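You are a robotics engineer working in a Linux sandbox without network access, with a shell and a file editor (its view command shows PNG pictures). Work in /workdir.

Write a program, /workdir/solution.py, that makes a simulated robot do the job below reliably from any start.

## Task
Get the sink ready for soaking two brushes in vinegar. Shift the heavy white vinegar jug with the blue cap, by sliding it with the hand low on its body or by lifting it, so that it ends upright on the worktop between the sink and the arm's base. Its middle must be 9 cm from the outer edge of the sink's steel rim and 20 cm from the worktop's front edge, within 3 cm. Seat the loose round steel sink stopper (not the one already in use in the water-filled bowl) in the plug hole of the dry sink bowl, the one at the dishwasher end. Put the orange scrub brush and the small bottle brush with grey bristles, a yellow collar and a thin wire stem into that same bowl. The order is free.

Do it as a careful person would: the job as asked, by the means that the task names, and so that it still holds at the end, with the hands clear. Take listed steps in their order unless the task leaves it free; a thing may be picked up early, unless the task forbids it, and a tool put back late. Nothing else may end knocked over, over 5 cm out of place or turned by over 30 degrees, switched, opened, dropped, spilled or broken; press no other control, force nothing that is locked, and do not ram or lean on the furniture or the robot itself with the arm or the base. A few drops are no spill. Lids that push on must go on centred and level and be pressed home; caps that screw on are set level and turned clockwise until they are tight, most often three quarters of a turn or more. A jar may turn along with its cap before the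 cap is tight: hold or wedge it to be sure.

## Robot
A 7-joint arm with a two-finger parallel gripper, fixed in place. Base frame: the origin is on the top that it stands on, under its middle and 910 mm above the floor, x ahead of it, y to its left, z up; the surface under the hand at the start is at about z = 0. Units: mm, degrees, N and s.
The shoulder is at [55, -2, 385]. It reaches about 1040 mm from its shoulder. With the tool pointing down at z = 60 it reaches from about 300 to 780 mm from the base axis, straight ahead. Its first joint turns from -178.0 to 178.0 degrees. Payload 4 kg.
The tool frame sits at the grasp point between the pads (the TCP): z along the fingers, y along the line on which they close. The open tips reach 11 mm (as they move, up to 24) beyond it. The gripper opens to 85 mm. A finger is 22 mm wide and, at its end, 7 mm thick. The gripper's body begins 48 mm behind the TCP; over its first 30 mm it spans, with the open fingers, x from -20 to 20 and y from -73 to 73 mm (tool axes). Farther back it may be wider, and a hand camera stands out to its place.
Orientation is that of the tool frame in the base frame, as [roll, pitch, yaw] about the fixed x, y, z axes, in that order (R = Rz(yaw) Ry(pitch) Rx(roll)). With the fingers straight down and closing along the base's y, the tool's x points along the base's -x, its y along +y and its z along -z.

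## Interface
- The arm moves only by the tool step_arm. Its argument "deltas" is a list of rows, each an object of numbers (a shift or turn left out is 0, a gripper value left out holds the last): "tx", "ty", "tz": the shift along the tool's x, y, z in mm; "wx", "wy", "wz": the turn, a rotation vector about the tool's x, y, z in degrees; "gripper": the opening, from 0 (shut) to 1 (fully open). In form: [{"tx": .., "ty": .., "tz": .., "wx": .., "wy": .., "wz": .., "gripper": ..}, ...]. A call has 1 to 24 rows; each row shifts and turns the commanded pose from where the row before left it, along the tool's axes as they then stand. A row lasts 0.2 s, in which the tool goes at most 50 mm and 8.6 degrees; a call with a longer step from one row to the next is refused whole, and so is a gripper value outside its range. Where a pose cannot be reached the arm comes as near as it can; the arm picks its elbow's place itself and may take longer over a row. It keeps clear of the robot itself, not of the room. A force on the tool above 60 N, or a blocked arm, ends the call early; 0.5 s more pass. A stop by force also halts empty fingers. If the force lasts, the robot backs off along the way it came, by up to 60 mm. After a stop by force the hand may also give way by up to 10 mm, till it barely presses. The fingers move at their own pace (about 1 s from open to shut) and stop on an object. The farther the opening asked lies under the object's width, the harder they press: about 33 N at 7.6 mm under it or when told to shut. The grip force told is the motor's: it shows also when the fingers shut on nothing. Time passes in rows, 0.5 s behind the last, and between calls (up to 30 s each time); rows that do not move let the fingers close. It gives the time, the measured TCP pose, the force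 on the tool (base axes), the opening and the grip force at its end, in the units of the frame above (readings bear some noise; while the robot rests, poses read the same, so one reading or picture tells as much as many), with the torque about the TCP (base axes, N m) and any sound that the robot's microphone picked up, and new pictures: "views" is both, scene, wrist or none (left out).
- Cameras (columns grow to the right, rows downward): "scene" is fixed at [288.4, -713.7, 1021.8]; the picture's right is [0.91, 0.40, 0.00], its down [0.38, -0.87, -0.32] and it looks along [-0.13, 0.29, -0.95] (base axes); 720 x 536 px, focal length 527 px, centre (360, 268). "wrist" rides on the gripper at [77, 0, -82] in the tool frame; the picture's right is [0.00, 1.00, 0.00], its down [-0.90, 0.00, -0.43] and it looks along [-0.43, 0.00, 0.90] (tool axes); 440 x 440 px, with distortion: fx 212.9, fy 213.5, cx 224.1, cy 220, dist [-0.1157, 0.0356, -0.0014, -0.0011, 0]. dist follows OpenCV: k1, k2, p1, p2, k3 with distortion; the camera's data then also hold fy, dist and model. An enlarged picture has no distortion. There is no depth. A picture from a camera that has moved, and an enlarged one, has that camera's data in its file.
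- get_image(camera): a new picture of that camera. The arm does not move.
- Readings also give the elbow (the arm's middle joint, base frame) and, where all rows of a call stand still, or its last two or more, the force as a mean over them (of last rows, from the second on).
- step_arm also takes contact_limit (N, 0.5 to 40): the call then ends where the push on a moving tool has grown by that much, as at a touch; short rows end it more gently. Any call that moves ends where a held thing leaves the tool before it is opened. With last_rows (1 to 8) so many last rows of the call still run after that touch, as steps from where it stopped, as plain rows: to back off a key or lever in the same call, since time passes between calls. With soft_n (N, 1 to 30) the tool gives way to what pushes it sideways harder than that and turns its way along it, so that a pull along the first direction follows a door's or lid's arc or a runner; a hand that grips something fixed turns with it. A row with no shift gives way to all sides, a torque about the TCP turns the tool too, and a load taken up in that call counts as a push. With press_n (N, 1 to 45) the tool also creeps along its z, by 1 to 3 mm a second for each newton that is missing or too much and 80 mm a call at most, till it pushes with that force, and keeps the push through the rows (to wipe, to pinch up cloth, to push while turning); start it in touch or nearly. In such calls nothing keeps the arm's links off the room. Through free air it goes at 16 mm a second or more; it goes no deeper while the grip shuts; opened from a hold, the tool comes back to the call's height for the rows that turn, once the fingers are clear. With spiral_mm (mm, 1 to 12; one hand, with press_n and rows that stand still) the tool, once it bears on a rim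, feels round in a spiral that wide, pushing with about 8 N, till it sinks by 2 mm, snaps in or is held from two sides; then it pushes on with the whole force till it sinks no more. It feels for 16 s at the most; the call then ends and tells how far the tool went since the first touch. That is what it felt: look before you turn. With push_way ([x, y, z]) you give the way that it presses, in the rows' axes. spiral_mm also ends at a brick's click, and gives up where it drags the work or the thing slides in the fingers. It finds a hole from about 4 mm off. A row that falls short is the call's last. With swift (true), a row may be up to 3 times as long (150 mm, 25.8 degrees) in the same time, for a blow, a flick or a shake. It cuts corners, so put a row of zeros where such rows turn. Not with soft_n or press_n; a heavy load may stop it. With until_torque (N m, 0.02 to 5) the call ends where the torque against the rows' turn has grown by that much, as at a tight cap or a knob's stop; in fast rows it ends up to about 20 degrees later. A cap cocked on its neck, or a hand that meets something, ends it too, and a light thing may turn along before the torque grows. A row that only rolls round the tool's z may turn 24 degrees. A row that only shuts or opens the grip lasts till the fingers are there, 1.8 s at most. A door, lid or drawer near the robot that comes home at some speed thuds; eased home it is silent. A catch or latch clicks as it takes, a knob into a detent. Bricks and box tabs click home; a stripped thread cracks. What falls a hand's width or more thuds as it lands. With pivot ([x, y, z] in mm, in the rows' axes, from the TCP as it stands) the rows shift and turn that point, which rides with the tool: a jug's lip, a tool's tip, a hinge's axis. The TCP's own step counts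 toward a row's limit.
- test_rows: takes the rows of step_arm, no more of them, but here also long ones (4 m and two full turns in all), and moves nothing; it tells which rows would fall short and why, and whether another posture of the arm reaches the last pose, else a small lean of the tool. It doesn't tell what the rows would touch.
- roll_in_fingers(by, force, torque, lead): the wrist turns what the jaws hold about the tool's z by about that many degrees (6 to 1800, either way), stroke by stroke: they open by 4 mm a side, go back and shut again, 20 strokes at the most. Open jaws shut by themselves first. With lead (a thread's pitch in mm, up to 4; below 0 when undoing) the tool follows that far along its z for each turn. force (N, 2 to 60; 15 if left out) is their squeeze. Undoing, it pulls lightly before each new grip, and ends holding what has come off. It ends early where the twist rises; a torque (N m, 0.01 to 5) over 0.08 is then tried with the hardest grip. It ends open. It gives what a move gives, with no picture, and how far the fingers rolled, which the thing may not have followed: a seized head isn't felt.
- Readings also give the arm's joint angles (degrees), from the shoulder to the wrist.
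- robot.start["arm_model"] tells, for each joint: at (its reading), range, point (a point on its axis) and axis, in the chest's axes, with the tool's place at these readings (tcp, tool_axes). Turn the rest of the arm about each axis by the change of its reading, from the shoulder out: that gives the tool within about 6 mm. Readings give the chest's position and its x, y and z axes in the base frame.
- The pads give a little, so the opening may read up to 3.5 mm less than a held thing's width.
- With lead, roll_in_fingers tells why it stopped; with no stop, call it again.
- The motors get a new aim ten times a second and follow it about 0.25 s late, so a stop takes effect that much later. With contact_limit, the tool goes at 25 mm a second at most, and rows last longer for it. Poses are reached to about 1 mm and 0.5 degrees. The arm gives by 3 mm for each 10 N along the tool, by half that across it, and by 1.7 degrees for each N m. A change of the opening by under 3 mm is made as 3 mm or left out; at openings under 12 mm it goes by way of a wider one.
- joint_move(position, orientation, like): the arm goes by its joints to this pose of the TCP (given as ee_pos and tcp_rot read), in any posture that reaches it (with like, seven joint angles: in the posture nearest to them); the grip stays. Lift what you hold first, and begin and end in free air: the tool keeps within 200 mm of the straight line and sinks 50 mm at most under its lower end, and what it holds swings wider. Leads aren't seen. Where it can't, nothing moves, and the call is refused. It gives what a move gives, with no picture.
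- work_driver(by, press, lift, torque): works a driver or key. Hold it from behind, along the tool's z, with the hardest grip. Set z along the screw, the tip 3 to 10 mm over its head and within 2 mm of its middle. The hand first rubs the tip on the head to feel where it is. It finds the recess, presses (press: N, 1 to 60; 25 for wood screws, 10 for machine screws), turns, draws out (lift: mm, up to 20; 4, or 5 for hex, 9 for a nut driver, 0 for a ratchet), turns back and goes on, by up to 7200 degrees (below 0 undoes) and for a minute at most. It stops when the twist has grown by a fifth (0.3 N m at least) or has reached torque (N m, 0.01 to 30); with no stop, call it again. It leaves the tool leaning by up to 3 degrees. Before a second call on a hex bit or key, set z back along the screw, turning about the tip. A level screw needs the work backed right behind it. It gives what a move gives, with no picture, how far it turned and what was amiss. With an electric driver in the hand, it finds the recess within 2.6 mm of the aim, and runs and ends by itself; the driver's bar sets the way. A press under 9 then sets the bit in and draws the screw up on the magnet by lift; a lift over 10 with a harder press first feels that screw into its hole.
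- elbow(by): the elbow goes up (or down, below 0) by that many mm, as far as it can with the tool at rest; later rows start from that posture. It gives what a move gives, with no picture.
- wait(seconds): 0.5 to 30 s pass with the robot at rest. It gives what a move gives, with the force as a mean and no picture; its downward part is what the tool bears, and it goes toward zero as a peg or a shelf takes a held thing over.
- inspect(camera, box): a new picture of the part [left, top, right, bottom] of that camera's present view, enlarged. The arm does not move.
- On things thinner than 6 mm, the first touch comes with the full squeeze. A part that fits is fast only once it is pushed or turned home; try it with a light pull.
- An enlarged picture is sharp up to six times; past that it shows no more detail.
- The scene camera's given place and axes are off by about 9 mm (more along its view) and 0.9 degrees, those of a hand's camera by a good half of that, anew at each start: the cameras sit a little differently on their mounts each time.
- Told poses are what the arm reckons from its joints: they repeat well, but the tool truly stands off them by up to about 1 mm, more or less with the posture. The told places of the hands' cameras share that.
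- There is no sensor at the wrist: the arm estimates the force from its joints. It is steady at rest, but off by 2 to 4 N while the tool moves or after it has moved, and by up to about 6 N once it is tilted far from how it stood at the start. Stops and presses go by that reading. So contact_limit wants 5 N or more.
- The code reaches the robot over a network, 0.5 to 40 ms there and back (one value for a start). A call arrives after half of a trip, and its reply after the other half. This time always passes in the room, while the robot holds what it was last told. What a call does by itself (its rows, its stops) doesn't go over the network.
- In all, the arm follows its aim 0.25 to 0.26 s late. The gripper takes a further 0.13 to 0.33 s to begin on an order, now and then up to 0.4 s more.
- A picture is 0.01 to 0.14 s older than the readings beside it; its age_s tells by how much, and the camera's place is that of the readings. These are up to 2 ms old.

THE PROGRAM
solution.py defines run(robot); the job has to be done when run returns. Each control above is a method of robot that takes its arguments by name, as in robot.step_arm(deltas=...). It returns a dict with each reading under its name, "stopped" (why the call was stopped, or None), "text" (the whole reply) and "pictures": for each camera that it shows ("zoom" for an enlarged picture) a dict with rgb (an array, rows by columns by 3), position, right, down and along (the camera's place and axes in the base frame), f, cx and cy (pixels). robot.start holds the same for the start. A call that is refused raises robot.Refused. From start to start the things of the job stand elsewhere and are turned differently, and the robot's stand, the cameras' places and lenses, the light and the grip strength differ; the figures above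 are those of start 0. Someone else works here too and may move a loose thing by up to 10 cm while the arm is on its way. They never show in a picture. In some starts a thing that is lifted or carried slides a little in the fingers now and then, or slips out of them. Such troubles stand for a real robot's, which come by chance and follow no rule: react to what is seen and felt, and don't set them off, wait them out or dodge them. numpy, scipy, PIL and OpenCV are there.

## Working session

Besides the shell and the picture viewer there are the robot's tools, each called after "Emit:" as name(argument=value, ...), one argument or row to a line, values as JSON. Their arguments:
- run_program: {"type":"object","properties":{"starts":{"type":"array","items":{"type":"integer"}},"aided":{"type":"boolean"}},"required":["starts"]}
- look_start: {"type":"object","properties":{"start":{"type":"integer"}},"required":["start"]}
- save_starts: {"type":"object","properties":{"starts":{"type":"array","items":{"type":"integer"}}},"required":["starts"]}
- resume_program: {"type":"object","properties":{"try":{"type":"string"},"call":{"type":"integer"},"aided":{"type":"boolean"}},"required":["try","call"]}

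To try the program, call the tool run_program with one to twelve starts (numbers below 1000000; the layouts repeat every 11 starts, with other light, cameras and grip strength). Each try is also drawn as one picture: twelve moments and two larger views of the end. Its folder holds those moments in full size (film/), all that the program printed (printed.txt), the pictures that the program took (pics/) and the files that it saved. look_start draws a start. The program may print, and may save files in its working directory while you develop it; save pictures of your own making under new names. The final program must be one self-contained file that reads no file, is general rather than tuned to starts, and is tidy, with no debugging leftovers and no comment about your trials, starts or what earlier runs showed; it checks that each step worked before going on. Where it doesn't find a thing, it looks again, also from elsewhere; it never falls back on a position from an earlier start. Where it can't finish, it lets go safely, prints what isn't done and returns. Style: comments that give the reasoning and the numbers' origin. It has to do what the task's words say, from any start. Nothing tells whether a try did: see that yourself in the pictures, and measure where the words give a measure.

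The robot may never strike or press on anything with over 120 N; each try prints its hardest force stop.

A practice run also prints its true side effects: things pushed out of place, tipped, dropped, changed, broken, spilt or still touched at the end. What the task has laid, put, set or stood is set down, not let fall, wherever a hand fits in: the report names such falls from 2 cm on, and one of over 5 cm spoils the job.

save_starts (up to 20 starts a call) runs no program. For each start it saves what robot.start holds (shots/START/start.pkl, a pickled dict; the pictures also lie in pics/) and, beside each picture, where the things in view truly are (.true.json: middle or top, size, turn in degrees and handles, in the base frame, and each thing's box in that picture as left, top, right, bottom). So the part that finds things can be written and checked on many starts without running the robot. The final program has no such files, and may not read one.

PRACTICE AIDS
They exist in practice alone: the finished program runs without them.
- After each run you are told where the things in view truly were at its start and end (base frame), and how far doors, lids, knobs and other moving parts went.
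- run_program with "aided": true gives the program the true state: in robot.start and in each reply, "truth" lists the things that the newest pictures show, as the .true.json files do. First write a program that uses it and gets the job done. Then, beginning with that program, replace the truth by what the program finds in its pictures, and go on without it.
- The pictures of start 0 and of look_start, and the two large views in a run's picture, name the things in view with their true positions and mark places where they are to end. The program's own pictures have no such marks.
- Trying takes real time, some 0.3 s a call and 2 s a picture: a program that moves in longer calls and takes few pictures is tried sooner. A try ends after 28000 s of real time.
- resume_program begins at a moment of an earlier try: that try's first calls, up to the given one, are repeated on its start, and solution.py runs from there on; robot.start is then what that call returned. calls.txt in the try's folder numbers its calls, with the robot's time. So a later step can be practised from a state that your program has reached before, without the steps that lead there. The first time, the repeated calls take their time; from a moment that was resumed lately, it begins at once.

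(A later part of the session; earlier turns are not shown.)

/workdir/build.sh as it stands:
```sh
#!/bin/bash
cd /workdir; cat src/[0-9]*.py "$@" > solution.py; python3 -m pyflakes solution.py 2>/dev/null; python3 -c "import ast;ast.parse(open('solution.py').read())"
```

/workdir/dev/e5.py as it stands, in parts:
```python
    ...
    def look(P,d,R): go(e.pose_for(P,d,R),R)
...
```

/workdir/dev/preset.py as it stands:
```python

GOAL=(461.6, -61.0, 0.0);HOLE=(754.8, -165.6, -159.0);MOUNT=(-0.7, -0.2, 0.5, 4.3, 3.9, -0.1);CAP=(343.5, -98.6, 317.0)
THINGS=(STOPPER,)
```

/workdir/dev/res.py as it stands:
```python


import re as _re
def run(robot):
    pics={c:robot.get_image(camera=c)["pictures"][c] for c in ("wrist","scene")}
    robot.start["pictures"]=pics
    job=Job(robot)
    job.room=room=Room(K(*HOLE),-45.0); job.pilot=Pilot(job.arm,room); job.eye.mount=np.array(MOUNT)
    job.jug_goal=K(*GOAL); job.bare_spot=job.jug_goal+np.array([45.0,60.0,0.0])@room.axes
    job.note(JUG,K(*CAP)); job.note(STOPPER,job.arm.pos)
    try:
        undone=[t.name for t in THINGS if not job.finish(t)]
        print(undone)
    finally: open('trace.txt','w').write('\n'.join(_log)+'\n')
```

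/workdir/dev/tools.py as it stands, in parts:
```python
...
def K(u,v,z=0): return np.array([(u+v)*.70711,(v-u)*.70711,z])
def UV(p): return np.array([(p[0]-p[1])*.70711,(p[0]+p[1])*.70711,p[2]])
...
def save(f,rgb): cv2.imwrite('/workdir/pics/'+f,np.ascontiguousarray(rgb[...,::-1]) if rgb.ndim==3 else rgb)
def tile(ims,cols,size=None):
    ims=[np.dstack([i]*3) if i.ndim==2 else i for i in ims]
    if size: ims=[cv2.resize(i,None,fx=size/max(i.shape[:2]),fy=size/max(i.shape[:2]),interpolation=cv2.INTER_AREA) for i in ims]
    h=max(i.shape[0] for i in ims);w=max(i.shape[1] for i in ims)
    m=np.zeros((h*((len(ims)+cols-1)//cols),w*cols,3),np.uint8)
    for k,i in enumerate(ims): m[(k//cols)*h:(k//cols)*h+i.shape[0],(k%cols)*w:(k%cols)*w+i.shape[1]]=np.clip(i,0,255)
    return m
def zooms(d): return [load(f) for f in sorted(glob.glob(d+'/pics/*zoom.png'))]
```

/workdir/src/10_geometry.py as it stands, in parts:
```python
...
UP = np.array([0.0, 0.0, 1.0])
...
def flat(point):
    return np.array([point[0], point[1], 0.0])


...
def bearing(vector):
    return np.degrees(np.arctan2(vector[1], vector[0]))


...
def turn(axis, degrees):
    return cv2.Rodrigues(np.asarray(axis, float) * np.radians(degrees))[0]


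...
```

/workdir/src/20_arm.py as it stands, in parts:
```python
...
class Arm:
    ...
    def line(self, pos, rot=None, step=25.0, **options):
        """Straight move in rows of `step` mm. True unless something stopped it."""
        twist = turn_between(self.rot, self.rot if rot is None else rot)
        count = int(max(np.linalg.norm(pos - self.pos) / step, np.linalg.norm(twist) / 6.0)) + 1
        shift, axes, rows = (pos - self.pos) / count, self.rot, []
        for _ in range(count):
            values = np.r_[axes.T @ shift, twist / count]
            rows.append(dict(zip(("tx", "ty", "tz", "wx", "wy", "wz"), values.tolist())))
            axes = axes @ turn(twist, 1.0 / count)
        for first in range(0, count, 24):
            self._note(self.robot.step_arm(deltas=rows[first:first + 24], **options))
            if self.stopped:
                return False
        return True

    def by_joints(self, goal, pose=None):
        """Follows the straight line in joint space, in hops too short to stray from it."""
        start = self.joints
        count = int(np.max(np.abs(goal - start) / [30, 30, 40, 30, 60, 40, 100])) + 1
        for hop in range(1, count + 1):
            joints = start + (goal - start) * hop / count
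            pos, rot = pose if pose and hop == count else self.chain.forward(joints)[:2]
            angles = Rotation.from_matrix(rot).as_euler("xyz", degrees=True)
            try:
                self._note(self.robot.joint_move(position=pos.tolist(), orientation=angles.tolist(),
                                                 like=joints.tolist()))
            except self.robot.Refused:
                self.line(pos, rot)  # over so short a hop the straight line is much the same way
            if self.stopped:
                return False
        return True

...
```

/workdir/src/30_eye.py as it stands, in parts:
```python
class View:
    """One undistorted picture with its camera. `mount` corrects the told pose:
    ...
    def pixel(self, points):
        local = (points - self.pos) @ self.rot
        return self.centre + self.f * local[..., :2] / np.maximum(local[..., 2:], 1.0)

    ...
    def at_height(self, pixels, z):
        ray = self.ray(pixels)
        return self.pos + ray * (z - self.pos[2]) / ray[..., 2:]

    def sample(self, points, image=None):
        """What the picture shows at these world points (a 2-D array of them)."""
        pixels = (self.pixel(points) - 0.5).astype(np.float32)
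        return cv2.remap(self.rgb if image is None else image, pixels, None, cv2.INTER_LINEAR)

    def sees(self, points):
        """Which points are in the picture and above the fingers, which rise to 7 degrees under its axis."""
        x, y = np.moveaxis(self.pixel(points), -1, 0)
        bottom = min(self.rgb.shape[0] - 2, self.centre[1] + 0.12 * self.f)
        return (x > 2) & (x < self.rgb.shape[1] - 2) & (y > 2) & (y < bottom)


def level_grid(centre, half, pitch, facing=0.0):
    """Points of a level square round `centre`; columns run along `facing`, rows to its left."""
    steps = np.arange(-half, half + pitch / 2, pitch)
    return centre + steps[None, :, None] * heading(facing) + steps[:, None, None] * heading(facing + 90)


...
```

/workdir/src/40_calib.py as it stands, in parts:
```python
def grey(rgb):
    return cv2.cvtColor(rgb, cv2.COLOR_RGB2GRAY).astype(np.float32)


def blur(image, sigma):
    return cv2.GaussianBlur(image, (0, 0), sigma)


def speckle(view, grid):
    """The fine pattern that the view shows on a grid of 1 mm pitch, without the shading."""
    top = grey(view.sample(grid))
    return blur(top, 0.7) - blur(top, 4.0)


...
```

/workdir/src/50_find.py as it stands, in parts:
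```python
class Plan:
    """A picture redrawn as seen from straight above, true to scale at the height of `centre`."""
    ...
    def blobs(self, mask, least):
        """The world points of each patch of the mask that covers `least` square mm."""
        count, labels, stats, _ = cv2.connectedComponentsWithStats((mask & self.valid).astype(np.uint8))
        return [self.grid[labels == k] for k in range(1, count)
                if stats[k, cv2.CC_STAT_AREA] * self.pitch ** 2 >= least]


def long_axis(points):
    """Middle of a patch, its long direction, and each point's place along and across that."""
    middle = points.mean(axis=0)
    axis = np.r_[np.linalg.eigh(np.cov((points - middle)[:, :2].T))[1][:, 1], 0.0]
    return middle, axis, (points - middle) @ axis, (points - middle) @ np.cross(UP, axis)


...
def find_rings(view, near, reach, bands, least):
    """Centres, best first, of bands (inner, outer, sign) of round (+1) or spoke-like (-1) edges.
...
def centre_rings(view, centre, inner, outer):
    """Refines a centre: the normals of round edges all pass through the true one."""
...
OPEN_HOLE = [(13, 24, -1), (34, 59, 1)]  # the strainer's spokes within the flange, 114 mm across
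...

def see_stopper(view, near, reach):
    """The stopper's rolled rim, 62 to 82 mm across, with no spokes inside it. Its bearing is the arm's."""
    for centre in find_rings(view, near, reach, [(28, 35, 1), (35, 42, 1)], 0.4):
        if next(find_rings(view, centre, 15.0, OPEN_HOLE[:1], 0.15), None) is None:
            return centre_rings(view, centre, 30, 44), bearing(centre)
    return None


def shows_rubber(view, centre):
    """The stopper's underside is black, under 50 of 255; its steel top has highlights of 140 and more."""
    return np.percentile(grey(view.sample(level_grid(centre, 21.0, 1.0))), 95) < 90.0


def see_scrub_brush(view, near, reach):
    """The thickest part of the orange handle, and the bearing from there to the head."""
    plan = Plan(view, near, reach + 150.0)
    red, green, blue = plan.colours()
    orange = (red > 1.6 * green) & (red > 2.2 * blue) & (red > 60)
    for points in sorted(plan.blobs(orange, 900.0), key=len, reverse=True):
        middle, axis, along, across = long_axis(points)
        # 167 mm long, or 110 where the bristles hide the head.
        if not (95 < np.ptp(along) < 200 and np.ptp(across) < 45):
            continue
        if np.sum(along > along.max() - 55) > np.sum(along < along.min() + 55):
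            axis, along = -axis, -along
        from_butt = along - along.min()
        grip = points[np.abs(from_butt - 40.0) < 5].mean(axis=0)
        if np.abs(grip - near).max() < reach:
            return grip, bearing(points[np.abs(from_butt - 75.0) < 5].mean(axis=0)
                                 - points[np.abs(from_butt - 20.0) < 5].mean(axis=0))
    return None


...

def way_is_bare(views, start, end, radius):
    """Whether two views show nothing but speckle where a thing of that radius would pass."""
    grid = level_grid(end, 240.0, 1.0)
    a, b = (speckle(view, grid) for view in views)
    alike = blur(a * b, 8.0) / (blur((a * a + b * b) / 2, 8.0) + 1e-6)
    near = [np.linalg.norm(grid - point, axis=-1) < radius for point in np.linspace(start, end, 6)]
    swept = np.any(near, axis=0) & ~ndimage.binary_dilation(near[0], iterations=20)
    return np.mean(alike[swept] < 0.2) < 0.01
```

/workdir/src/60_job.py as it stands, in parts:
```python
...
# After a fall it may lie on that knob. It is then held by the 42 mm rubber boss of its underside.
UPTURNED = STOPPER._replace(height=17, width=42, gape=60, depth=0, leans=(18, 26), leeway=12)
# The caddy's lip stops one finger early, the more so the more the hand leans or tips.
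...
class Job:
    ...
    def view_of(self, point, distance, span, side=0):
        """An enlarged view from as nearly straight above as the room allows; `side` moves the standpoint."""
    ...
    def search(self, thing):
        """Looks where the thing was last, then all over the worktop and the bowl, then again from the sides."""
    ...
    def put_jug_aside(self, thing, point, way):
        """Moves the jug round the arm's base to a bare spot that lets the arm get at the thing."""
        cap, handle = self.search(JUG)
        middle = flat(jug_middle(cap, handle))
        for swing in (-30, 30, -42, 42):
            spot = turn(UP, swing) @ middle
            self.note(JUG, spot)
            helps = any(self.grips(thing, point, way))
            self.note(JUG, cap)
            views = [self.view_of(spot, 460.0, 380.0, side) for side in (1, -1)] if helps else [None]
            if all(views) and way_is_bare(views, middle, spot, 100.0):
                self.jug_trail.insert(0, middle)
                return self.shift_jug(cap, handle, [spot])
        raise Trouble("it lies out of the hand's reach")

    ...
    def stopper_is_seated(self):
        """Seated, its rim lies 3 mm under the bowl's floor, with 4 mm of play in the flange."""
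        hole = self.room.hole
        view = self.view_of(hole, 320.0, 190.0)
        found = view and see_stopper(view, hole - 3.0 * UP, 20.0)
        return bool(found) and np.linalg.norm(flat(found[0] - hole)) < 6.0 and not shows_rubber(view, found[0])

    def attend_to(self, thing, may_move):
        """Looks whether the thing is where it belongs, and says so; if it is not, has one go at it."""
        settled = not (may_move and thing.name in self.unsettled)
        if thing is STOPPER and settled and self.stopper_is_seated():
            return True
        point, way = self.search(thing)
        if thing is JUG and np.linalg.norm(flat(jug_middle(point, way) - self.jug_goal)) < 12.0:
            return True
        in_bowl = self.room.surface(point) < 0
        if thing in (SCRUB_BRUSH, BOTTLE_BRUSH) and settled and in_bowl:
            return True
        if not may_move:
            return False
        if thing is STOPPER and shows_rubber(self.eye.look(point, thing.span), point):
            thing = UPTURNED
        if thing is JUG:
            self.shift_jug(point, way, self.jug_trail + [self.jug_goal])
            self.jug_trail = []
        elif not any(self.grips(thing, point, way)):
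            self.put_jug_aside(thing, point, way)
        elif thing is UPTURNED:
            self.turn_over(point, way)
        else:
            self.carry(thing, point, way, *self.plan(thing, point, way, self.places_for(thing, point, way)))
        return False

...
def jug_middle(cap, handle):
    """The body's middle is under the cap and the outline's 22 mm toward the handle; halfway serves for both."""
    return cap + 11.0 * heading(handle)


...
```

Emit:
resume_program(
  try="021_start20",
  call=48,
)

```text
start 20: the program ran to its end; ended at 553 s after 247 calls; force stops 0; side effects: stopper right tipped; stopper right was dropped, not set down; picture: runs/026_start20/film.png
truly, at the start (base frame, mm): cleaning vinegar jug middle [150.0, -321.0, 157.0], turned -129.0 degrees; sink-side worktop top [293.0, -364.0, 0.0], turned 135.0 degrees; sink stopper middle [194.0, -534.0, 14.0], turned 28.0 degrees; right plug hole top [416.0, -650.0, -176.0], turned 135.0 degrees; bottle brush middle [45.0, -542.0, 15.0], turned 126.0 degrees; right sink bowl top [411.0, -672.0, -159.0], turned 135.0 degrees; scrub brush middle [25.0, -584.0, 27.0], turned 135.0 degrees; vinegar jug cap middle [166.0, -307.0, 309.0], turned -129.0 degrees; big plastic cup middle [280.0, -175.0, 142.0], turned 180.0 degrees; big plastic cup middle [280.0, -175.0, 122.0], turned 112.0 degrees; big plastic cup middle [280.0, -175.0, 103.0], turned 135.0 degrees; crumpled plastic wrap middle [101.0, -476.0, 19.0]; pull-down spray head middle [401.0, -726.0, 198.0], slid to -0.0 (shut 0.0, open 60.0); rinse aid cap middle [-36.0, -573.0, 121.0], turned 135.0 degrees
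truly, at the end (base frame, mm): cleaning vinegar jug middle [150.0, -321.0, 157.0], turned -129.0 degrees; sink-side worktop top [293.0, -364.0, 0.0], turned 135.0 degrees; sink stopper middle [188.0, -426.0, 16.0], turned -55.0 degrees; right plug hole top [416.0, -650.0, -176.0], turned 135.0 degrees; bottle brush middle [45.0, -542.0, 15.0], turned 126.0 degrees; right sink bowl top [411.0, -672.0, -159.0], turned 135.0 degrees; scrub brush middle [25.0, -584.0, 27.0], turned 135.0 degrees; vinegar jug cap middle [166.0, -307.0, 309.0], turned -129.0 degrees; big plastic cup middle [280.0, -175.0, 142.0], turned 180.0 degrees; big plastic cup middle [280.0, -175.0, 122.0], turned 112.0 degrees; big plastic cup middle [280.0, -175.0, 103.0], turned 135.0 degrees; crumpled plastic wrap middle [101.0, -476.0, 19.0]; rinse aid cap middle [-36.0, -573.0, 121.0], turned 135.0 degrees; rinse aid bottle middle [-36.0, -573.0, 72.0], turned 135.0 degrees; dish brush middle [11.0, -680.0, 123.0], turned -45.0 degrees; golf ball middle [8.0, -617.0, 39.0], turned 135.0 degrees
truly, parts that move: pull-down spray head slides from 0 (shut) to 60 (open) mm: -0 at the start, -0 to -0 on the way, -0 at the end; soap dispenser pump slides from 0 (shut) to 14 (open) mm: -0 at the start, -0 to -0 on the way, -0 at the end; spray bottle trigger turns from 0 (shut) to 20 (open) degrees: -0 at the start, -0 to -0 on the way, -0 at the end
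The sink stopper: it lies out of the hand's reach.
The sink stopper: it lies out of the hand's reach.
The sink stopper: it lies out of the hand's reach.
The sink stopper: it lies out of the hand's reach.
The sink stopper: it lies out of the hand's reach.
The sink stopper: it lies out of the hand's reach.
The sink stopper: it lies out of the hand's reach.
The sink stopper: it lies out of the hand's reach.
['sink stopper']
```

```bash
cd /workdir/dev; head -8 ../runs/026_start20/trace.txt | cut -c1-160; cat > t29.py <<'EOF'
from tools import *
exec(open('preset.py').read().split('THINGS')[0])
Z=[View(z,np.array(MOUNT)) for z in zooms('/workdir/runs/026_start20')[:12]]
for k,v in enumerate(Z): print(k,UV(v.pos),round(v.f),UV(v.at_height([220,220],0)))
import re
middle=flat(jug_middle(K(343.5,-98.6,317),-128))
ims=[]
for (i,j),sw in (((3,4),-30),((5,6),30),((7,8),-42)):
    end=turn(UP,sw)@middle
    grid=level_grid(end,240.,1.,-45)
    a,b=(speckle(Z[k],grid) for k in (i,j))
    alike = blur(a * b, 8.0) / (blur((a * a + b * b) / 2, 8.0) + 1e-6)
    near = [np.linalg.norm(grid - point, axis=-1) < 100 for point in np.linspace(middle, end, 6)]
    swept = np.any(near, axis=0) & ~ndimage.binary_dilation(near[0], iterations=20)
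    m=np.dstack([alike*255]*3); m[swept&~ndimage.binary_erosion(swept,iterations=2)]=(255,0,0)
    ims+=[Z[i].sample(grid)[::-1],Z[j].sample(grid)[::-1],m[::-1]]; print(np.mean(alike[swept]<0.2),np.median(alike[swept]))
save('bare.png',tile(ims,3))
EOF
python3 t29.py
```

```text
search(sink stopper) -> ([ 430.9 -166.7   14. ], -66.3)  cpu1
search(vinegar jug) -> ([ 335.2 -100.3  317. ], -128.0)  cpu0
put_jug_aside(sink stopper) !! it lies out of the hand's reach 
search(sink stopper) -> ([ 432.1 -167.2   14. ], -66.7)  cpu1
search(vinegar jug) -> ([ 335.  -100.2  317. ], -128.0)  cpu0
put_jug_aside(sink stopper) !! it lies out of the hand's reach 
search(sink stopper) -> ([ 431.9 -166.9   14. ], -66.7)  cpu1
search(vinegar jug) -> ([ 335.1 -100.4  317. ], -132.0)  cpu0
0 [ 709.  -159.4  158.6] 683 [ 729.9 -163.7    0. ]
1 [ 435.1 -251.6  435.5] 528 [ 434.6 -249.6    0. ]
2 [ 435.5 -251.6  435.4] 1205 [ 423.1 -161.7    0. ]
3 [ 342.8 -103.7  578.7] 222 [ 264.5 -123.5    0. ]
4 [ 316.6 -193.8  448.5] 478 [ 233. -267.    0.]
5 [371.5 -41.2 446.2] 481 [348.5  68.4   0. ]
6 [326.8 176.6 448.7] 481 [347.3  68.3   0. ]
7 [ 269.  -255.5  448.5] 481 [ 171.8 -309.5    0. ]
8 [373.2  36.4 446.3] 481 [326.8 137.5   0. ]
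9 [282.3 241.2 448. ] 478 [326.2 138.9   0. ]
10 [ 710.1 -159.4  159.6] 689 [ 730.1 -164.2    0. ]
11 [ 428.6 -171.2  434.9] 525 [ 427.6 -168.2    0. ]
0.0870164054848188 0.37494665
0.6274766014343017 0.10537808
1.0 0.0
```

View /workdir/pics/bare.png

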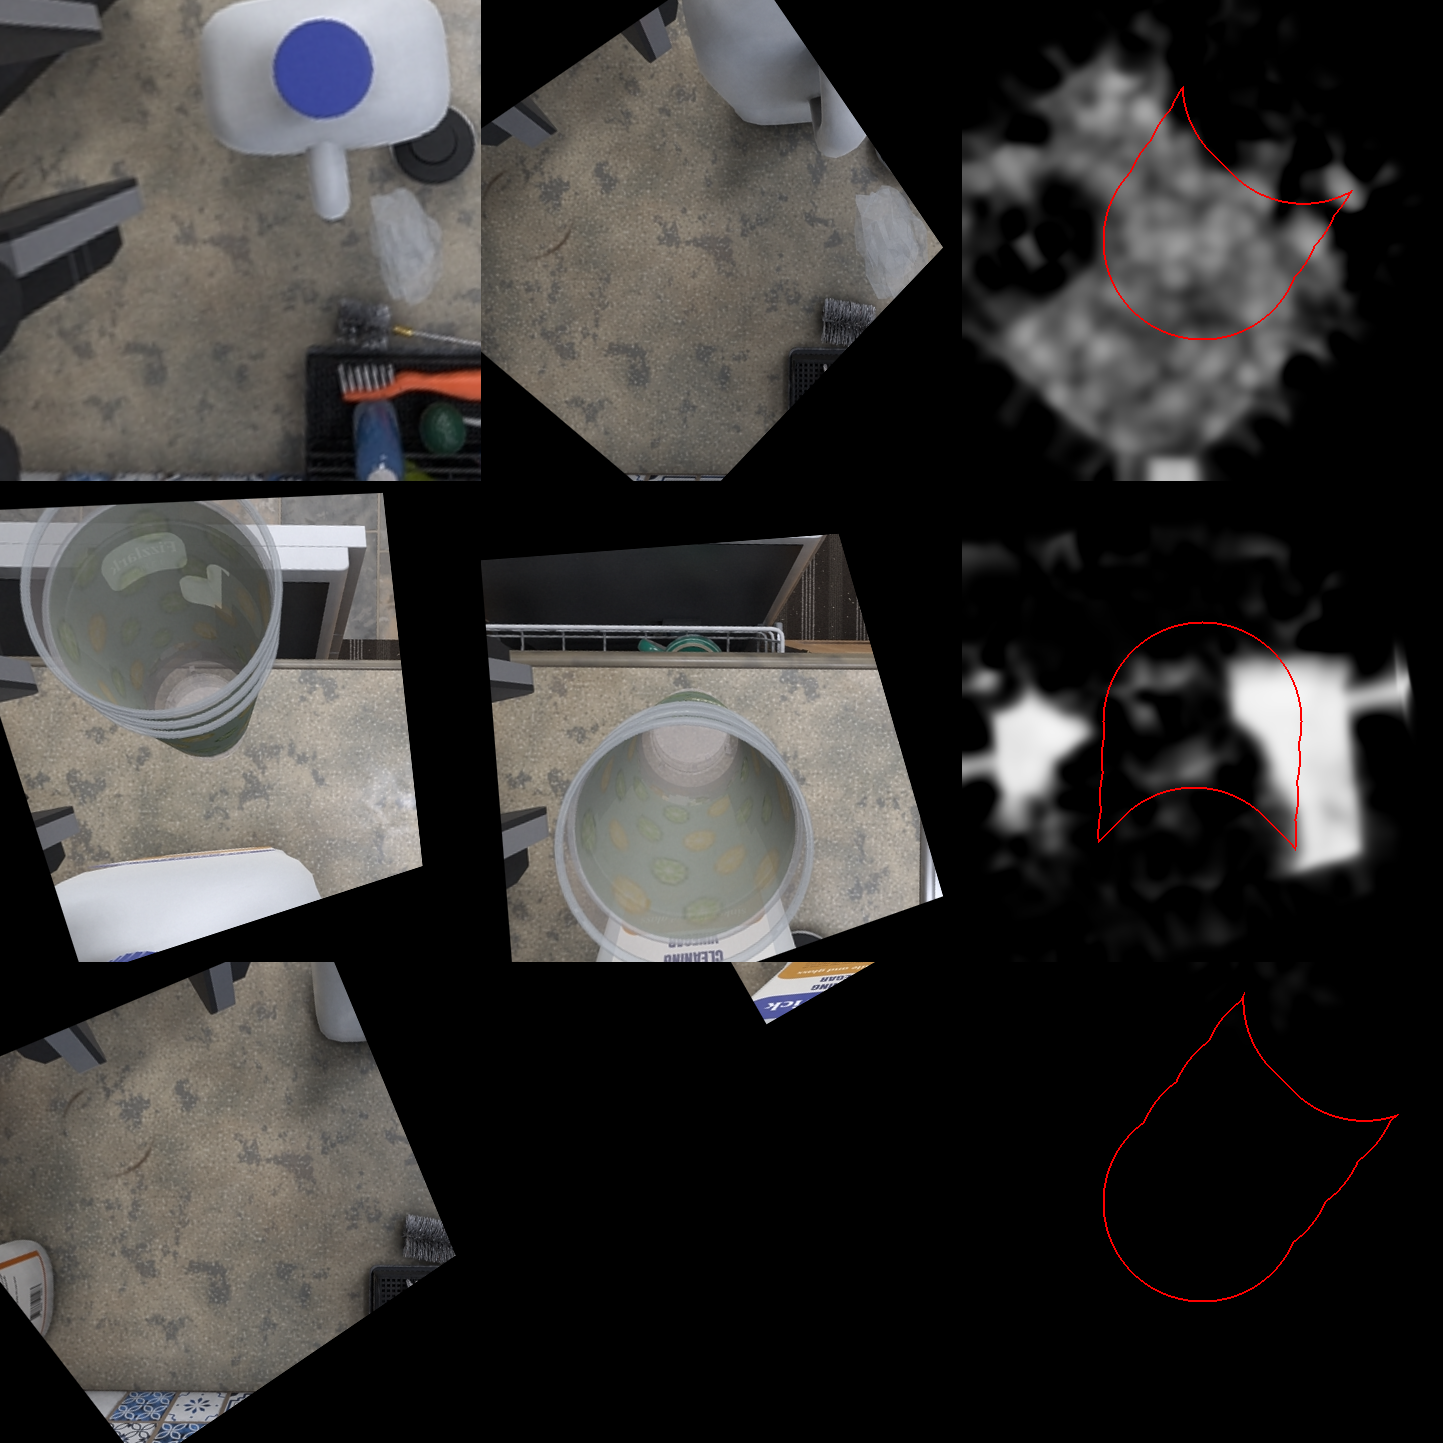

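```bash
cd /workdir; python3 - <<'EOF'
def sub(path, old, new):
    s=open(path).read(); assert s.count(old)==1,(path,old,s.count(old)); open(path,'w').write(s.replace(old,new))
J='src/60_job.py'
sub(J,'''            views = [self.view_of(spot, 460.0, 380.0, side) for side in (1, -1)] if helps else [None]
            if all(views) and way_is_bare(views, middle, spot, 100.0):
''','''            looks = (self.view_of(spot, 460.0, 380.0, side) for side in (0, 1, -1) if helps)
            views = list(itertools.islice(filter(None, looks), 2))
            if len(views) == 2 and has_room_for_jug(views, middle, spot):
''')
sub(J,'(-30, 30, -42, 42)','(-30, -42, 30, 42)')
F='src/50_find.py'
s=open(F).read(); a=s.index('def way_is_bare')
s=s[:a]+'''def has_room_for_jug(views, start, end):
    """Whether two views show only speckle within 100 mm of the way, as far as the jug at `start` lets it be seen."""
    grid = level_grid(end, 200.0, 1.0)
    a, b = (speckle(view, grid) for view in views)
    alike = blur(a * b, 8.0) / (blur((a * a + b * b) / 2, 8.0) + 1e-6)
    apart = np.linalg.norm(grid[..., None, :] - np.linspace(start, end, 6), axis=-1)
    return np.mean(alike[(apart.min(axis=-1) < 100.0) & (apart[..., 0] > 150.0)] < 0.3) < 0.02


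'''
open(F,'w').write(s)
EOF
./build.sh dev/dbg.py dev/preset.py dev/res.py
```

```text
(no output)
```

Emit:
resume_program(
  try="021_start20",
  call=48,
)

```text
start 20: the program ran to its end; ended at 294 s after 118 calls; force stops 0; side effects: stopper right tipped; stopper right was dropped, not set down; picture: runs/027_start20/film.png
truly, at the start (base frame, mm): cleaning vinegar jug middle [150.0, -321.0, 157.0], turned -129.0 degrees; sink-side worktop top [293.0, -364.0, 0.0], turned 135.0 degrees; sink stopper middle [194.0, -534.0, 14.0], turned 28.0 degrees; right plug hole top [416.0, -650.0, -176.0], turned 135.0 degrees; bottle brush middle [45.0, -542.0, 15.0], turned 126.0 degrees; right sink bowl top [411.0, -672.0, -159.0], turned 135.0 degrees; scrub brush middle [25.0, -584.0, 27.0], turned 135.0 degrees; vinegar jug cap middle [166.0, -307.0, 309.0], turned -129.0 degrees; big plastic cup middle [280.0, -175.0, 142.0], turned 180.0 degrees; big plastic cup middle [280.0, -175.0, 122.0], turned 112.0 degrees; big plastic cup middle [280.0, -175.0, 103.0], turned 135.0 degrees; crumpled plastic wrap middle [101.0, -476.0, 19.0]; pull-down spray head middle [401.0, -726.0, 198.0], slid to -0.0 (shut 0.0, open 60.0); rinse aid cap middle [-36.0, -573.0, 121.0], turned 135.0 degrees
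truly, at the end (base frame, mm): cleaning vinegar jug middle [-31.0, -362.0, 157.0], turned -129.0 degrees; sink-side worktop top [293.0, -364.0, 0.0], turned 135.0 degrees; sink stopper middle [188.0, -426.0, 16.0], turned -55.0 degrees; right plug hole top [416.0, -650.0, -176.0], turned 135.0 degrees; bottle brush middle [45.0, -542.0, 15.0], turned 126.0 degrees; right sink bowl top [411.0, -672.0, -159.0], turned 135.0 degrees; scrub brush middle [25.0, -584.0, 27.0], turned 135.0 degrees; vinegar jug cap middle [-15.0, -348.0, 309.0], turned -129.0 degrees; big plastic cup middle [280.0, -175.0, 142.0], turned 180.0 degrees; big plastic cup middle [280.0, -175.0, 122.0], turned 112.0 degrees; big plastic cup middle [280.0, -175.0, 103.0], turned 135.0 degrees; crumpled plastic wrap middle [101.0, -476.0, 19.0]; rinse aid cap middle [-36.0, -573.0, 121.0], turned 135.0 degrees; rinse aid bottle middle [-36.0, -573.0, 72.0], turned 135.0 degrees; dish brush middle [11.0, -680.0, 123.0], turned -45.0 degrees; golf ball middle [8.0, -617.0, 39.0], turned 135.0 degrees
truly, parts that move: pull-down spray head slides from 0 (shut) to 60 (open) mm: -0 at the start, -0 to -0 on the way, -0 at the end; soap dispenser pump slides from 0 (shut) to 14 (open) mm: -0 at the start, -0 to -0 on the way, -0 at the end; spray bottle trigger turns from 0 (shut) to 20 (open) degrees: -0 at the start, -0 to -0 on the way, -0 at the end
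The sink stopper: it is no longer where it was seen.
The sink stopper: it is no longer where it was seen.
The sink stopper: it is no longer where it was seen.
The sink stopper: it is no longer where it was seen.
The sink stopper: it is no longer where it was seen.
The sink stopper: it is no longer where it was seen.
The sink stopper: it is no longer where it was seen.
['sink stopper']
```

```bash
cd /workdir; cut -c1-170 runs/027_start20/trace.txt | head -50
```

```text
search(sink stopper) -> ([ 431.4 -166.6   14. ], -66.5)  cpu0
search(vinegar jug) -> ([ 335.3 -100.5  317. ], -128.0)  cpu0
take_aim(vinegar jug) -> ([335.7 -99.8 317. ], -132.0)  cpu0
feel_down([335.7 -99.8 314.2]) -> 0.4 F[ 0.4  1.4 -0.7] w69.9 el[ 98.   3. 800.] cpu0
  shut w45.9 at [335.9 -99.9 314.8]
feel_down([ 235.5 -255.2  314.8]) -> -0.1 F[ 0.9 -0.6  1.1] w45.9 el[ 94. -34. 795.] cpu0
put_jug_aside(sink stopper) -> None  cpu2
search(sink stopper) -> ([ 433.1 -167.2   14. ], -66.6)  cpu1
take_aim(sink stopper) !! it is no longer where it was seen 
turn_over([ 433.1 -167.2   14. ]) !! it is no longer where it was seen 
search(sink stopper) -> ([ 432.8 -167.    14. ], -66.6)  cpu1
take_aim(sink stopper) !! it is no longer where it was seen 
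turn_over([ 432.8 -167.    14. ]) !! it is no longer where it was seen 
search(sink stopper) -> ([ 433.1 -166.8   14. ], -66.6)  cpu1
take_aim(sink stopper) !! it is no longer where it was seen 
turn_over([ 433.1 -166.8   14. ]) !! it is no longer where it was seen 
search(sink stopper) -> ([ 432.6 -167.3   14. ], -66.5)  cpu1
take_aim(sink stopper) !! it is no longer where it was seen 
turn_over([ 432.6 -167.3   14. ]) !! it is no longer where it was seen 
search(sink stopper) -> ([ 433.3 -166.7   14. ], -66.6)  cpu1
take_aim(sink stopper) !! it is no longer where it was seen 
turn_over([ 433.3 -166.7   14. ]) !! it is no longer where it was seen 
search(sink stopper) -> ([ 432.2 -167.7   14. ], -66.6)  cpu1
take_aim(sink stopper) !! it is no longer where it was seen 
turn_over([ 432.2 -167.7   14. ]) !! it is no longer where it was seen 
search(sink stopper) -> ([ 432.5 -167.1   14. ], -66.6)  cpu1
take_aim(sink stopper) !! it is no longer where it was seen 
turn_over([ 432.5 -167.1   14. ]) !! it is no longer where it was seen 
search(sink stopper) -> ([ 432.8 -166.9   14. ], -66.6)  cpu0
```

```bash
cd /workdir; python3 - <<'EOF'
def sub(path, old, new):
    s=open(path).read(); assert s.count(old)==1,(path,old,s.count(old)); open(path,'w').write(s.replace(old,new))
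F='src/50_find.py'
s=open(F).read(); a=s.index('def see_stopper'); b=s.index('def see_scrub_brush')
s=s[:a]+'''def see_underside(view, near, reach):
    """The stopper's black rubber underside, 76 mm across; as it lies tilted, it shows as an ellipse."""
    plan = Plan(view, near, reach + 60.0)
    image = blur(grey(plan.rgb), 0.8)
    for limit in (35, 50, 65, 80):  # how dark it comes out depends on the exposure
        for points in plan.blobs(image < limit, 2500.0):
            middle, _, along, across = long_axis(points)
            # An even ellipse's half axes are twice its points' spread.
            long, short = 2 * along.std(), 2 * across.std()
            filled = len(points) * plan.pitch ** 2 / (np.pi * long * short)
            if 34 < long < 50 and 22 < short < 42 and filled > 0.985 and np.abs(middle - near).max() < reach:
                return middle, bearing(middle)
    return None


def see_stopper(view, near, reach):
    """The stopper's rolled rim, 62 to 82 mm across, with no spokes inside it; or else its underside."""
    for centre in find_rings(view, near, reach, [(28, 35, 1), (35, 42, 1)], 0.4):
        if next(find_rings(view, centre, 15.0, OPEN_HOLE[:1], 0.15), None) is None:
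            return centre_rings(view, centre, 30, 44), bearing(centre)
    return see_underside(view, near, reach)


'''+s[b:]
open(F,'w').write(s)
J='src/60_job.py'
sub(J,'STOPPER._replace(height=17,','STOPPER._replace(see=see_underside, height=20,')
sub(J,'and not shows_rubber(view, found[0])','and not see_underside(view, hole, 20.0)')
sub(J,'shows_rubber(self.eye.look(point, thing.span), point)','see_underside(self.eye.look(point, thing.span), point, 20.0)')
EOF
cd dev; cat > t30.py <<'EOF'
from tools import *
import re
ims=[]
for d,p,src in (('027_start20',K(432,-167,20),'021_start20'),('021_start20',K(432,-167,20),'021_start20'),('024_start32',K(815.5,-250.5,-139),'024_start32')):
    tr=open('/workdir/runs/'+src+'/trace.txt').read()
    mount=np.array(list(map(float,re.search(r'mount \[(.*?)\]',tr).group(1).split())))
    out=[]
    for k,z in enumerate(zooms('/workdir/runs/'+d)):
        v=View(z,mount)
        if not v.sees(p) or np.linalg.norm(v.pixel(p)-220)>170: continue
        s=see_underside(v,p,30.)
        out.append((k,s and UV(s[0])[:2].round(1).tolist()))
        if d[:3]=='027' and 7<k<12: ims.append(v.rgb)
    print(d,out)
save('up.png',tile(ims,4,300))
# false alarms
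n=0
for d in sorted(glob.glob('/workdir/runs/0[12][894]_*/')):
    if 'start32' in d: continue
    for k,z in enumerate(zooms(d)):
        v=View(z)
        for h in (20,-139):
            p=v.at_height([220,200],h); n+=1
            s=see_underside(v,p,130.)
            if s: print('FALSE',d,k,h,UV(s[0]))
print(n)
EOF
python3 t30.py
```

```text
027_start20 [(1, [430.7, -166.9]), (2, [434.1, -166.5]), (3, None), (8, [433.8, -167.5]), (9, [434.3, -167.3]), (10, [433.7, -168.1]), (11, [435.4, -168.4]), (13, [434.0, -167.6]), (14, [434.4, -167.2]), (15, [433.3, -168.6]), (16, [434.9, -168.6]), (18, [432.0, -167.9]), (19, [434.5, -167.2]), (20, [433.7, -168.1]), (21, [435.2, -168.3]), (23, [433.5, -167.6]), (24, [434.0, -167.3]), (25, [433.7, -168.2]), (26, [435.2, -168.4]), (28, [434.3, -167.4]), (29, [434.5, -167.3]), (30, [433.5, -168.6]), (31, [435.1, -168.4]), (33, [433.2, -168.0]), (34, [433.7, -167.3]), (35, [434.5, -168.1]), (36, [435.1, -168.5]), (38, [430.2, -169.1]), (39, [434.2, -167.3]), (40, [433.5, -168.0]), (41, [435.3, -168.3]), (43, [431.4, -168.5])]
021_start20 [(2, None), (3, None), (4, None), (6, None), (7, None), (8, None), (9, None), (16, [428.9, -167.9]), (18, [432.5, -167.5]), (20, [432.0, -167.9]), (22, [432.5, -167.4]), (24, [429.5, -168.8]), (26, [432.0, -167.4]), (37, None), (39, None)]
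024_start32 [(0, None), (2, None), (17, [813.3, -247.9]), (18, [813.6, -248.9]), (19, [813.2, -248.9]), (20, [813.7, -249.1]), (21, [813.7, -249.0]), (23, [813.9, -249.3]), (25, [815.3, -248.6]), (30, [815.2, -248.3])]
1610
```

View /workdir/pics/up.png

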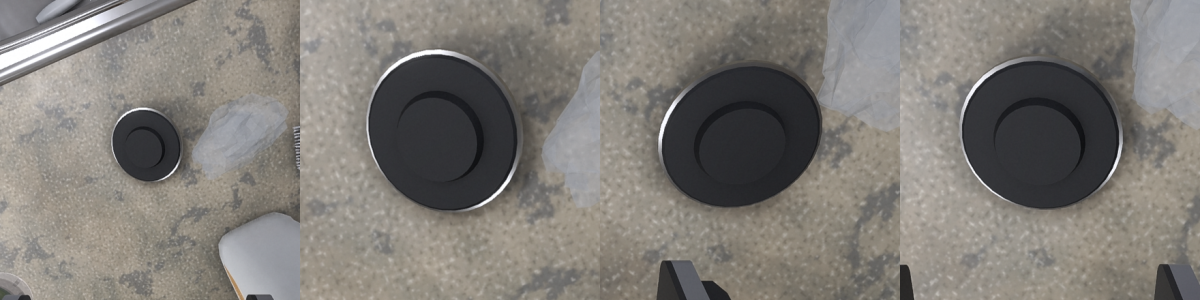

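```bash
cd /workdir; ./build.sh dev/dbg.py dev/preset.py dev/res.py
```

```text
(no output)
```

Emit:
resume_program(
  try="021_start20",
  call=48,
)

```text
start 20: the program ran to its end; ended at 397 s after 149 calls; force stops 0; side effects: big cup tipped; big cup tipped; big cup tipped; big cup was pushed out of place; big cup was pushed out of place; big cup was pushed out of place; picture: runs/028_start20/film.png
truly, at the start (base frame, mm): cleaning vinegar jug middle [150.0, -321.0, 157.0], turned -129.0 degrees; sink-side worktop top [293.0, -364.0, 0.0], turned 135.0 degrees; sink stopper middle [194.0, -534.0, 14.0], turned 28.0 degrees; right plug hole top [416.0, -650.0, -176.0], turned 135.0 degrees; bottle brush middle [45.0, -542.0, 15.0], turned 126.0 degrees; right sink bowl top [411.0, -672.0, -159.0], turned 135.0 degrees; scrub brush middle [25.0, -584.0, 27.0], turned 135.0 degrees; vinegar jug cap middle [166.0, -307.0, 309.0], turned -129.0 degrees; big plastic cup middle [280.0, -175.0, 142.0], turned 180.0 degrees; big plastic cup middle [280.0, -175.0, 122.0], turned 112.0 degrees; big plastic cup middle [280.0, -175.0, 103.0], turned 135.0 degrees; crumpled plastic wrap middle [101.0, -476.0, 19.0]; pull-down spray head middle [401.0, -726.0, 198.0], slid to -0.0 (shut 0.0, open 60.0); rinse aid cap middle [-36.0, -573.0, 121.0], turned 135.0 degrees
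truly, at the end (base frame, mm): cleaning vinegar jug middle [-31.0, -360.0, 157.0], turned -129.0 degrees; sink-side worktop top [293.0, -364.0, 0.0], turned 135.0 degrees; sink stopper middle [417.0, -652.0, -162.0], turned 88.0 degrees; right plug hole top [416.0, -650.0, -176.0], turned 135.0 degrees; bottle brush middle [45.0, -542.0, 15.0], turned 126.0 degrees; right sink bowl top [411.0, -672.0, -159.0], turned 135.0 degrees; scrub brush middle [25.0, -584.0, 27.0], turned 135.0 degrees; pull-down spray head middle [401.0, -726.0, 198.0], slid to -0.0 (shut 0.0, open 60.0); pot brush middle [346.0, -613.0, -140.0], turned -123.0 degrees; soap dispenser pump middle [134.0, -738.0, 62.0], slid to -0.0 (shut 0.0, open 14.0); crumpled plastic wrap middle [101.0, -476.0, 19.0]; foam sponge middle [114.0, -787.0, 26.0]; spout brush middle [69.0, -731.0, 106.0], turned -47.0 degrees; plastic cleaning pick middle [43.0, -664.0, 20.0], turned 127.0 degrees; dish soap bottle middle [223.0, -890.0, 78.0], turned 141.0 degrees; dish soap cap middle [223.0, -890.0, 156.0], turned 141.0 degrees
truly, parts that move: pull-down spray head slides from 0 (shut) to 60 (open) mm: -0 at the start, -0 to -0 on the way, -0 at the end; soap dispenser pump slides from 0 (shut) to 14 (open) mm: -0 at the start, -0 to -0 on the way, -0 at the end; spray bottle trigger turns from 0 (shut) to 20 (open) degrees: -0 at the start, -0 to -0 on the way, -0 at the end; tap heat collar turns from 0 (shut) to 60 (open) degrees: 0 at the start, 0 to 0 on the way, 0 at the end
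The sink stopper: stopped in row 5: the held thing left the tool; the commanded pose is now the measured one.
The sink stopper: the fingers did not get round it.
The sink stopper: the held thing left the tool; the commanded pose is now the measured one.
[]
```

```bash
cd /workdir; cut -c1-170 runs/028_start20/trace.txt | sed -n 8,50p
```

```text
search(sink stopper) -> ([ 432.7 -167.    14. ], -66.7)  cpu1
take_aim(sink stopper) -> ([ 435.3 -168.5   20. ], -66.2)  cpu0
feel_down([ 434.  -166.9   41.2]) -> 2.1 F[-0.1  0.   0. ] w59.7 el[386.  31. 627.] cpu0
  shut w41.3 at [ 433.7 -166.2   43.7]
feel_down([506.6  -9.8  42.2]) -> 3.1 F[-0.6 -2.3  0.6] w41.3 el[370. -49. 632.] cpu0
search(sink stopper) -> ([504.5  -5.9  20. ], -45.7)  cpu0
take_aim(sink stopper) -> ([507.9  -3.9  20. ], -45.4)  cpu0
feel_down([507.9   3.4  42.2]) -> 0.5 F[ 0.3 -1.3 -1.3] w59.9 el[390. 212. 552.] cpu0
  shut w41.3 at [509.1   4.7  45.1]
  STOP t220.9 [508.   37.8  74.9] w23.2 q[ -16.   63.    8.   91.   42.   56. -148.] stopped in row 5: the held thing left the tool; the commande
turn_over([ 432.7 -167.    14. ]) !! stopped in row 5: the held thing left the tool; the commanded pose is now the measured one 
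search(sink stopper) -> ([505.    9.5  14. ], -43.8)  cpu1
take_aim(sink stopper) -> ([506.2  10.4  20. ], -43.8)  cpu0
feel_down([504.2   9.8  41.2]) -> -7.2 F[-1.2 -0.8 -1.2] w60.5 el[ 355. -106.  624.] cpu0
  shut w0.0 at [505.9  11.   34.5]
turn_over([505.    9.5  14. ]) !! the fingers did not get round it 
search(sink stopper) -> ([430.   51.3  14. ], -39.1)  cpu1
take_aim(sink stopper) -> ([430.8  50.7  20. ], -38.3)  cpu0
feel_down([433.6  47.2  41.2]) -> 1.8 F[-0.4 -2.   0.8] w59.9 el[ 340. -116.  637.] cpu0
  shut w41.6 at [433.2  47.6  46.3]
  STOP t283.6 [444.3  18.  136.6] w16.5 q[-59.  37.  -1. 118. -31.  26.  77.] the held thing left the tool; the commanded pose is now the 
turn_over([430.   51.3  14. ]) !! the held thing left the tool; the commanded pose is now the measured one 
search(sink stopper) -> ([377.1   6.5  14. ], -43.8)  cpu1
plan(sink stopper) -> (hand(46,18,-0), [ 754.8 -165.6 -162. ], hand(-59,18,-0))  cpu1
take_aim(sink stopper) -> ([376.8   5.6  14. ], -44.1)  cpu2
feel_down([380.7   2.3  39.2]) -> 0.0 F[-0.6 -1.1 -1.4] w27.5 el[ 329. -130.  641.] cpu0
  shut w16.5 at [381.    2.1  39.8]
feel_down([ 751.4 -164.8 -136.2]) -> 8.6 F[ 0.8 -1.5 -1.1] w15.9 el[445. -81. 388.] cpu0
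search(sink stopper) -> ([ 753.8 -162.7 -161. ], -57.4)  cpu0
plan(sink stopper) -> (hand(-57,18,-0), [ 754.8 -165.6 -162. ], hand(-57,18,-0))  cpu0
take_aim(sink stopper) -> ([ 754.  -163.3 -161. ], -57.2)  cpu2
feel_down([ 749.9 -166.3 -135.8]) -> -1.8 F[ 0.  -0.1 -1.8] w28.4 el[444. -84. 380.] cpu0
  shut w15.9 at [ 750.8 -165.9 -136.4]
feel_down([ 752.4 -165.1 -137.4]) -> 1.8 F[ 0.4 -1.8 -2.8] w15.9 el[444. -84. 380.] cpu0
```

View /workdir/runs/028_start20/film.png

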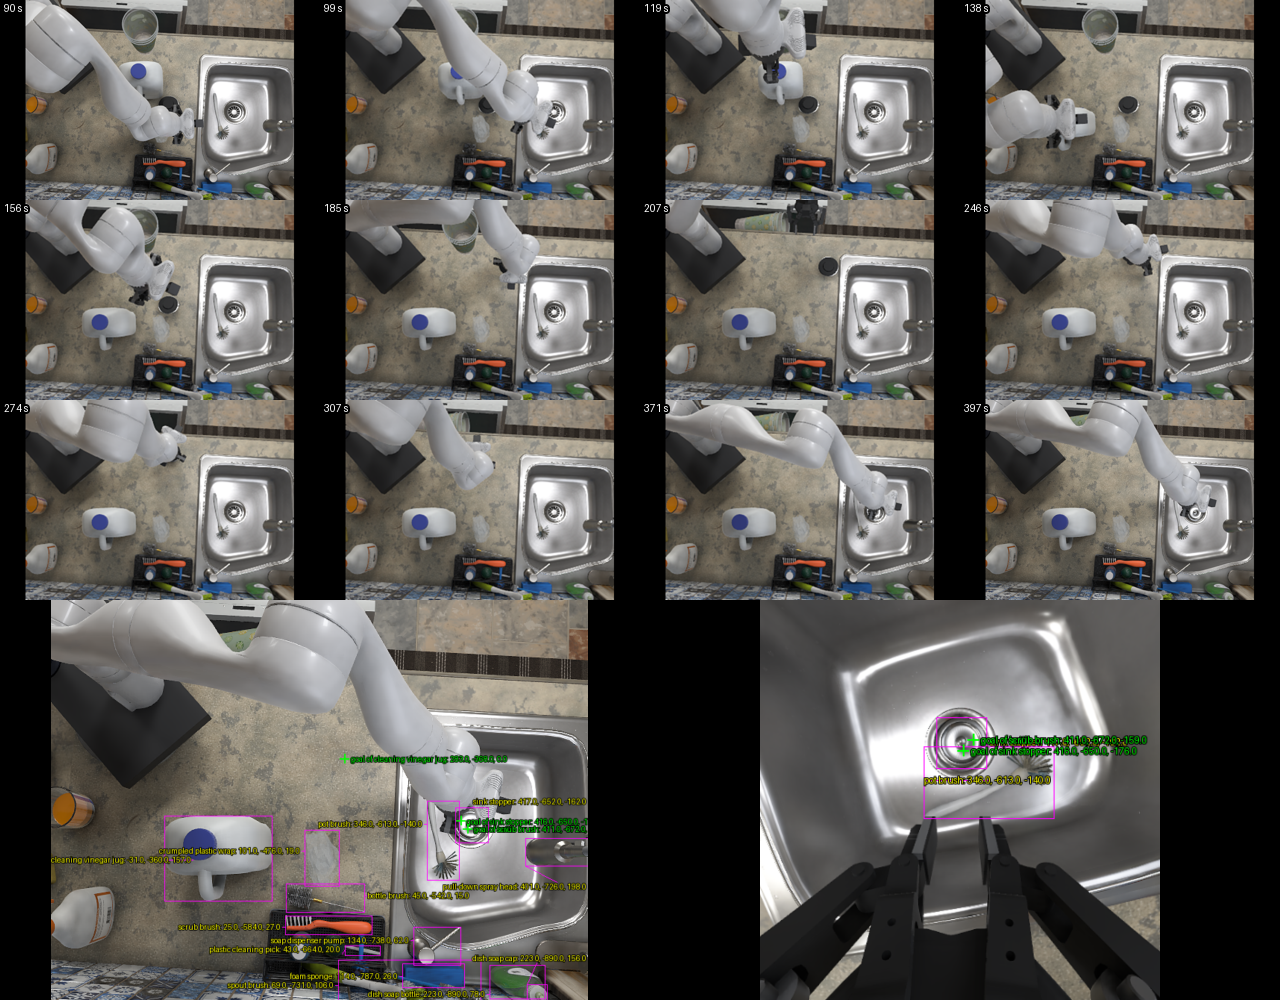

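```bash
cd /workdir/dev; python3 - <<'EOF'
from tools import *
Z=zooms('/workdir/runs/028_start20'); print(len(Z))
ims=[]
for k in range(12,30):
    im=Z[k]['rgb'].copy(); cv2.putText(im,str(k),(5,40),0,1.4,(255,0,0),3); ims.append(im)
save('up.png',tile(ims,6,250))
EOF
awk '{printf "%s:%s:%s ",$1,$2,$4}' ../runs/028_start20/calls.txt | cut -d' ' -f76-150 | sed 's/joint_move/jm/g;s/step_arm/sa/g;s/inspect/in/g'
```

```text
32
76:145.2:sa 77:147.6:jm 78:149.8:jm 79:149.8:in 80:152.2:jm 81:154.1:jm 82:154.1:in 83:154.5:in 84:155.8:sa 85:161.2:jm 86:161.2:in 87:163.0:jm 88:163.0:in 89:165.9:sa 90:168.8:sa 91:171.4:sa 92:173.0:sa 93:175.1:sa 94:178.1:jm 95:180.5:jm 96:184.8:sa 97:186.3:sa 98:188.9:sa 99:190.2:sa 100:192.1:sa 101:196.5:jm 102:196.5:in 103:197.3:sa 104:202.4:jm 105:207.1:jm 106:207.1:in 107:208.8:jm 108:208.8:in 109:211.7:sa 110:214.6:sa 111:217.4:sa 112:219.7:sa 113:220.9:sa 114:222.6:sa 115:224.4:sa 116:229.1:jm 117:233.6:jm 118:233.6:in 119:233.9:in 120:234.8:sa 121:239.0:jm 122:239.0:in 123:240.4:jm 124:240.4:in 125:243.2:sa 126:246.1:sa 127:248.8:sa 128:250.5:sa 129:252.3:sa 130:254.0:sa 131:258.1:jm 132:258.1:in 133:258.5:in 134:259.8:sa 135:263.2:jm 136:266.4:jm 137:266.4:in 138:268.1:jm 139:268.1:in 140:270.8:sa 141:273.8:sa 142:276.3:sa 143:278.2:sa 144:280.3:sa 145:283.6:jm 146:285.3:sa 147:287.2:sa 148:291.0:jm 149:291.0:in 150:291.5:in
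```

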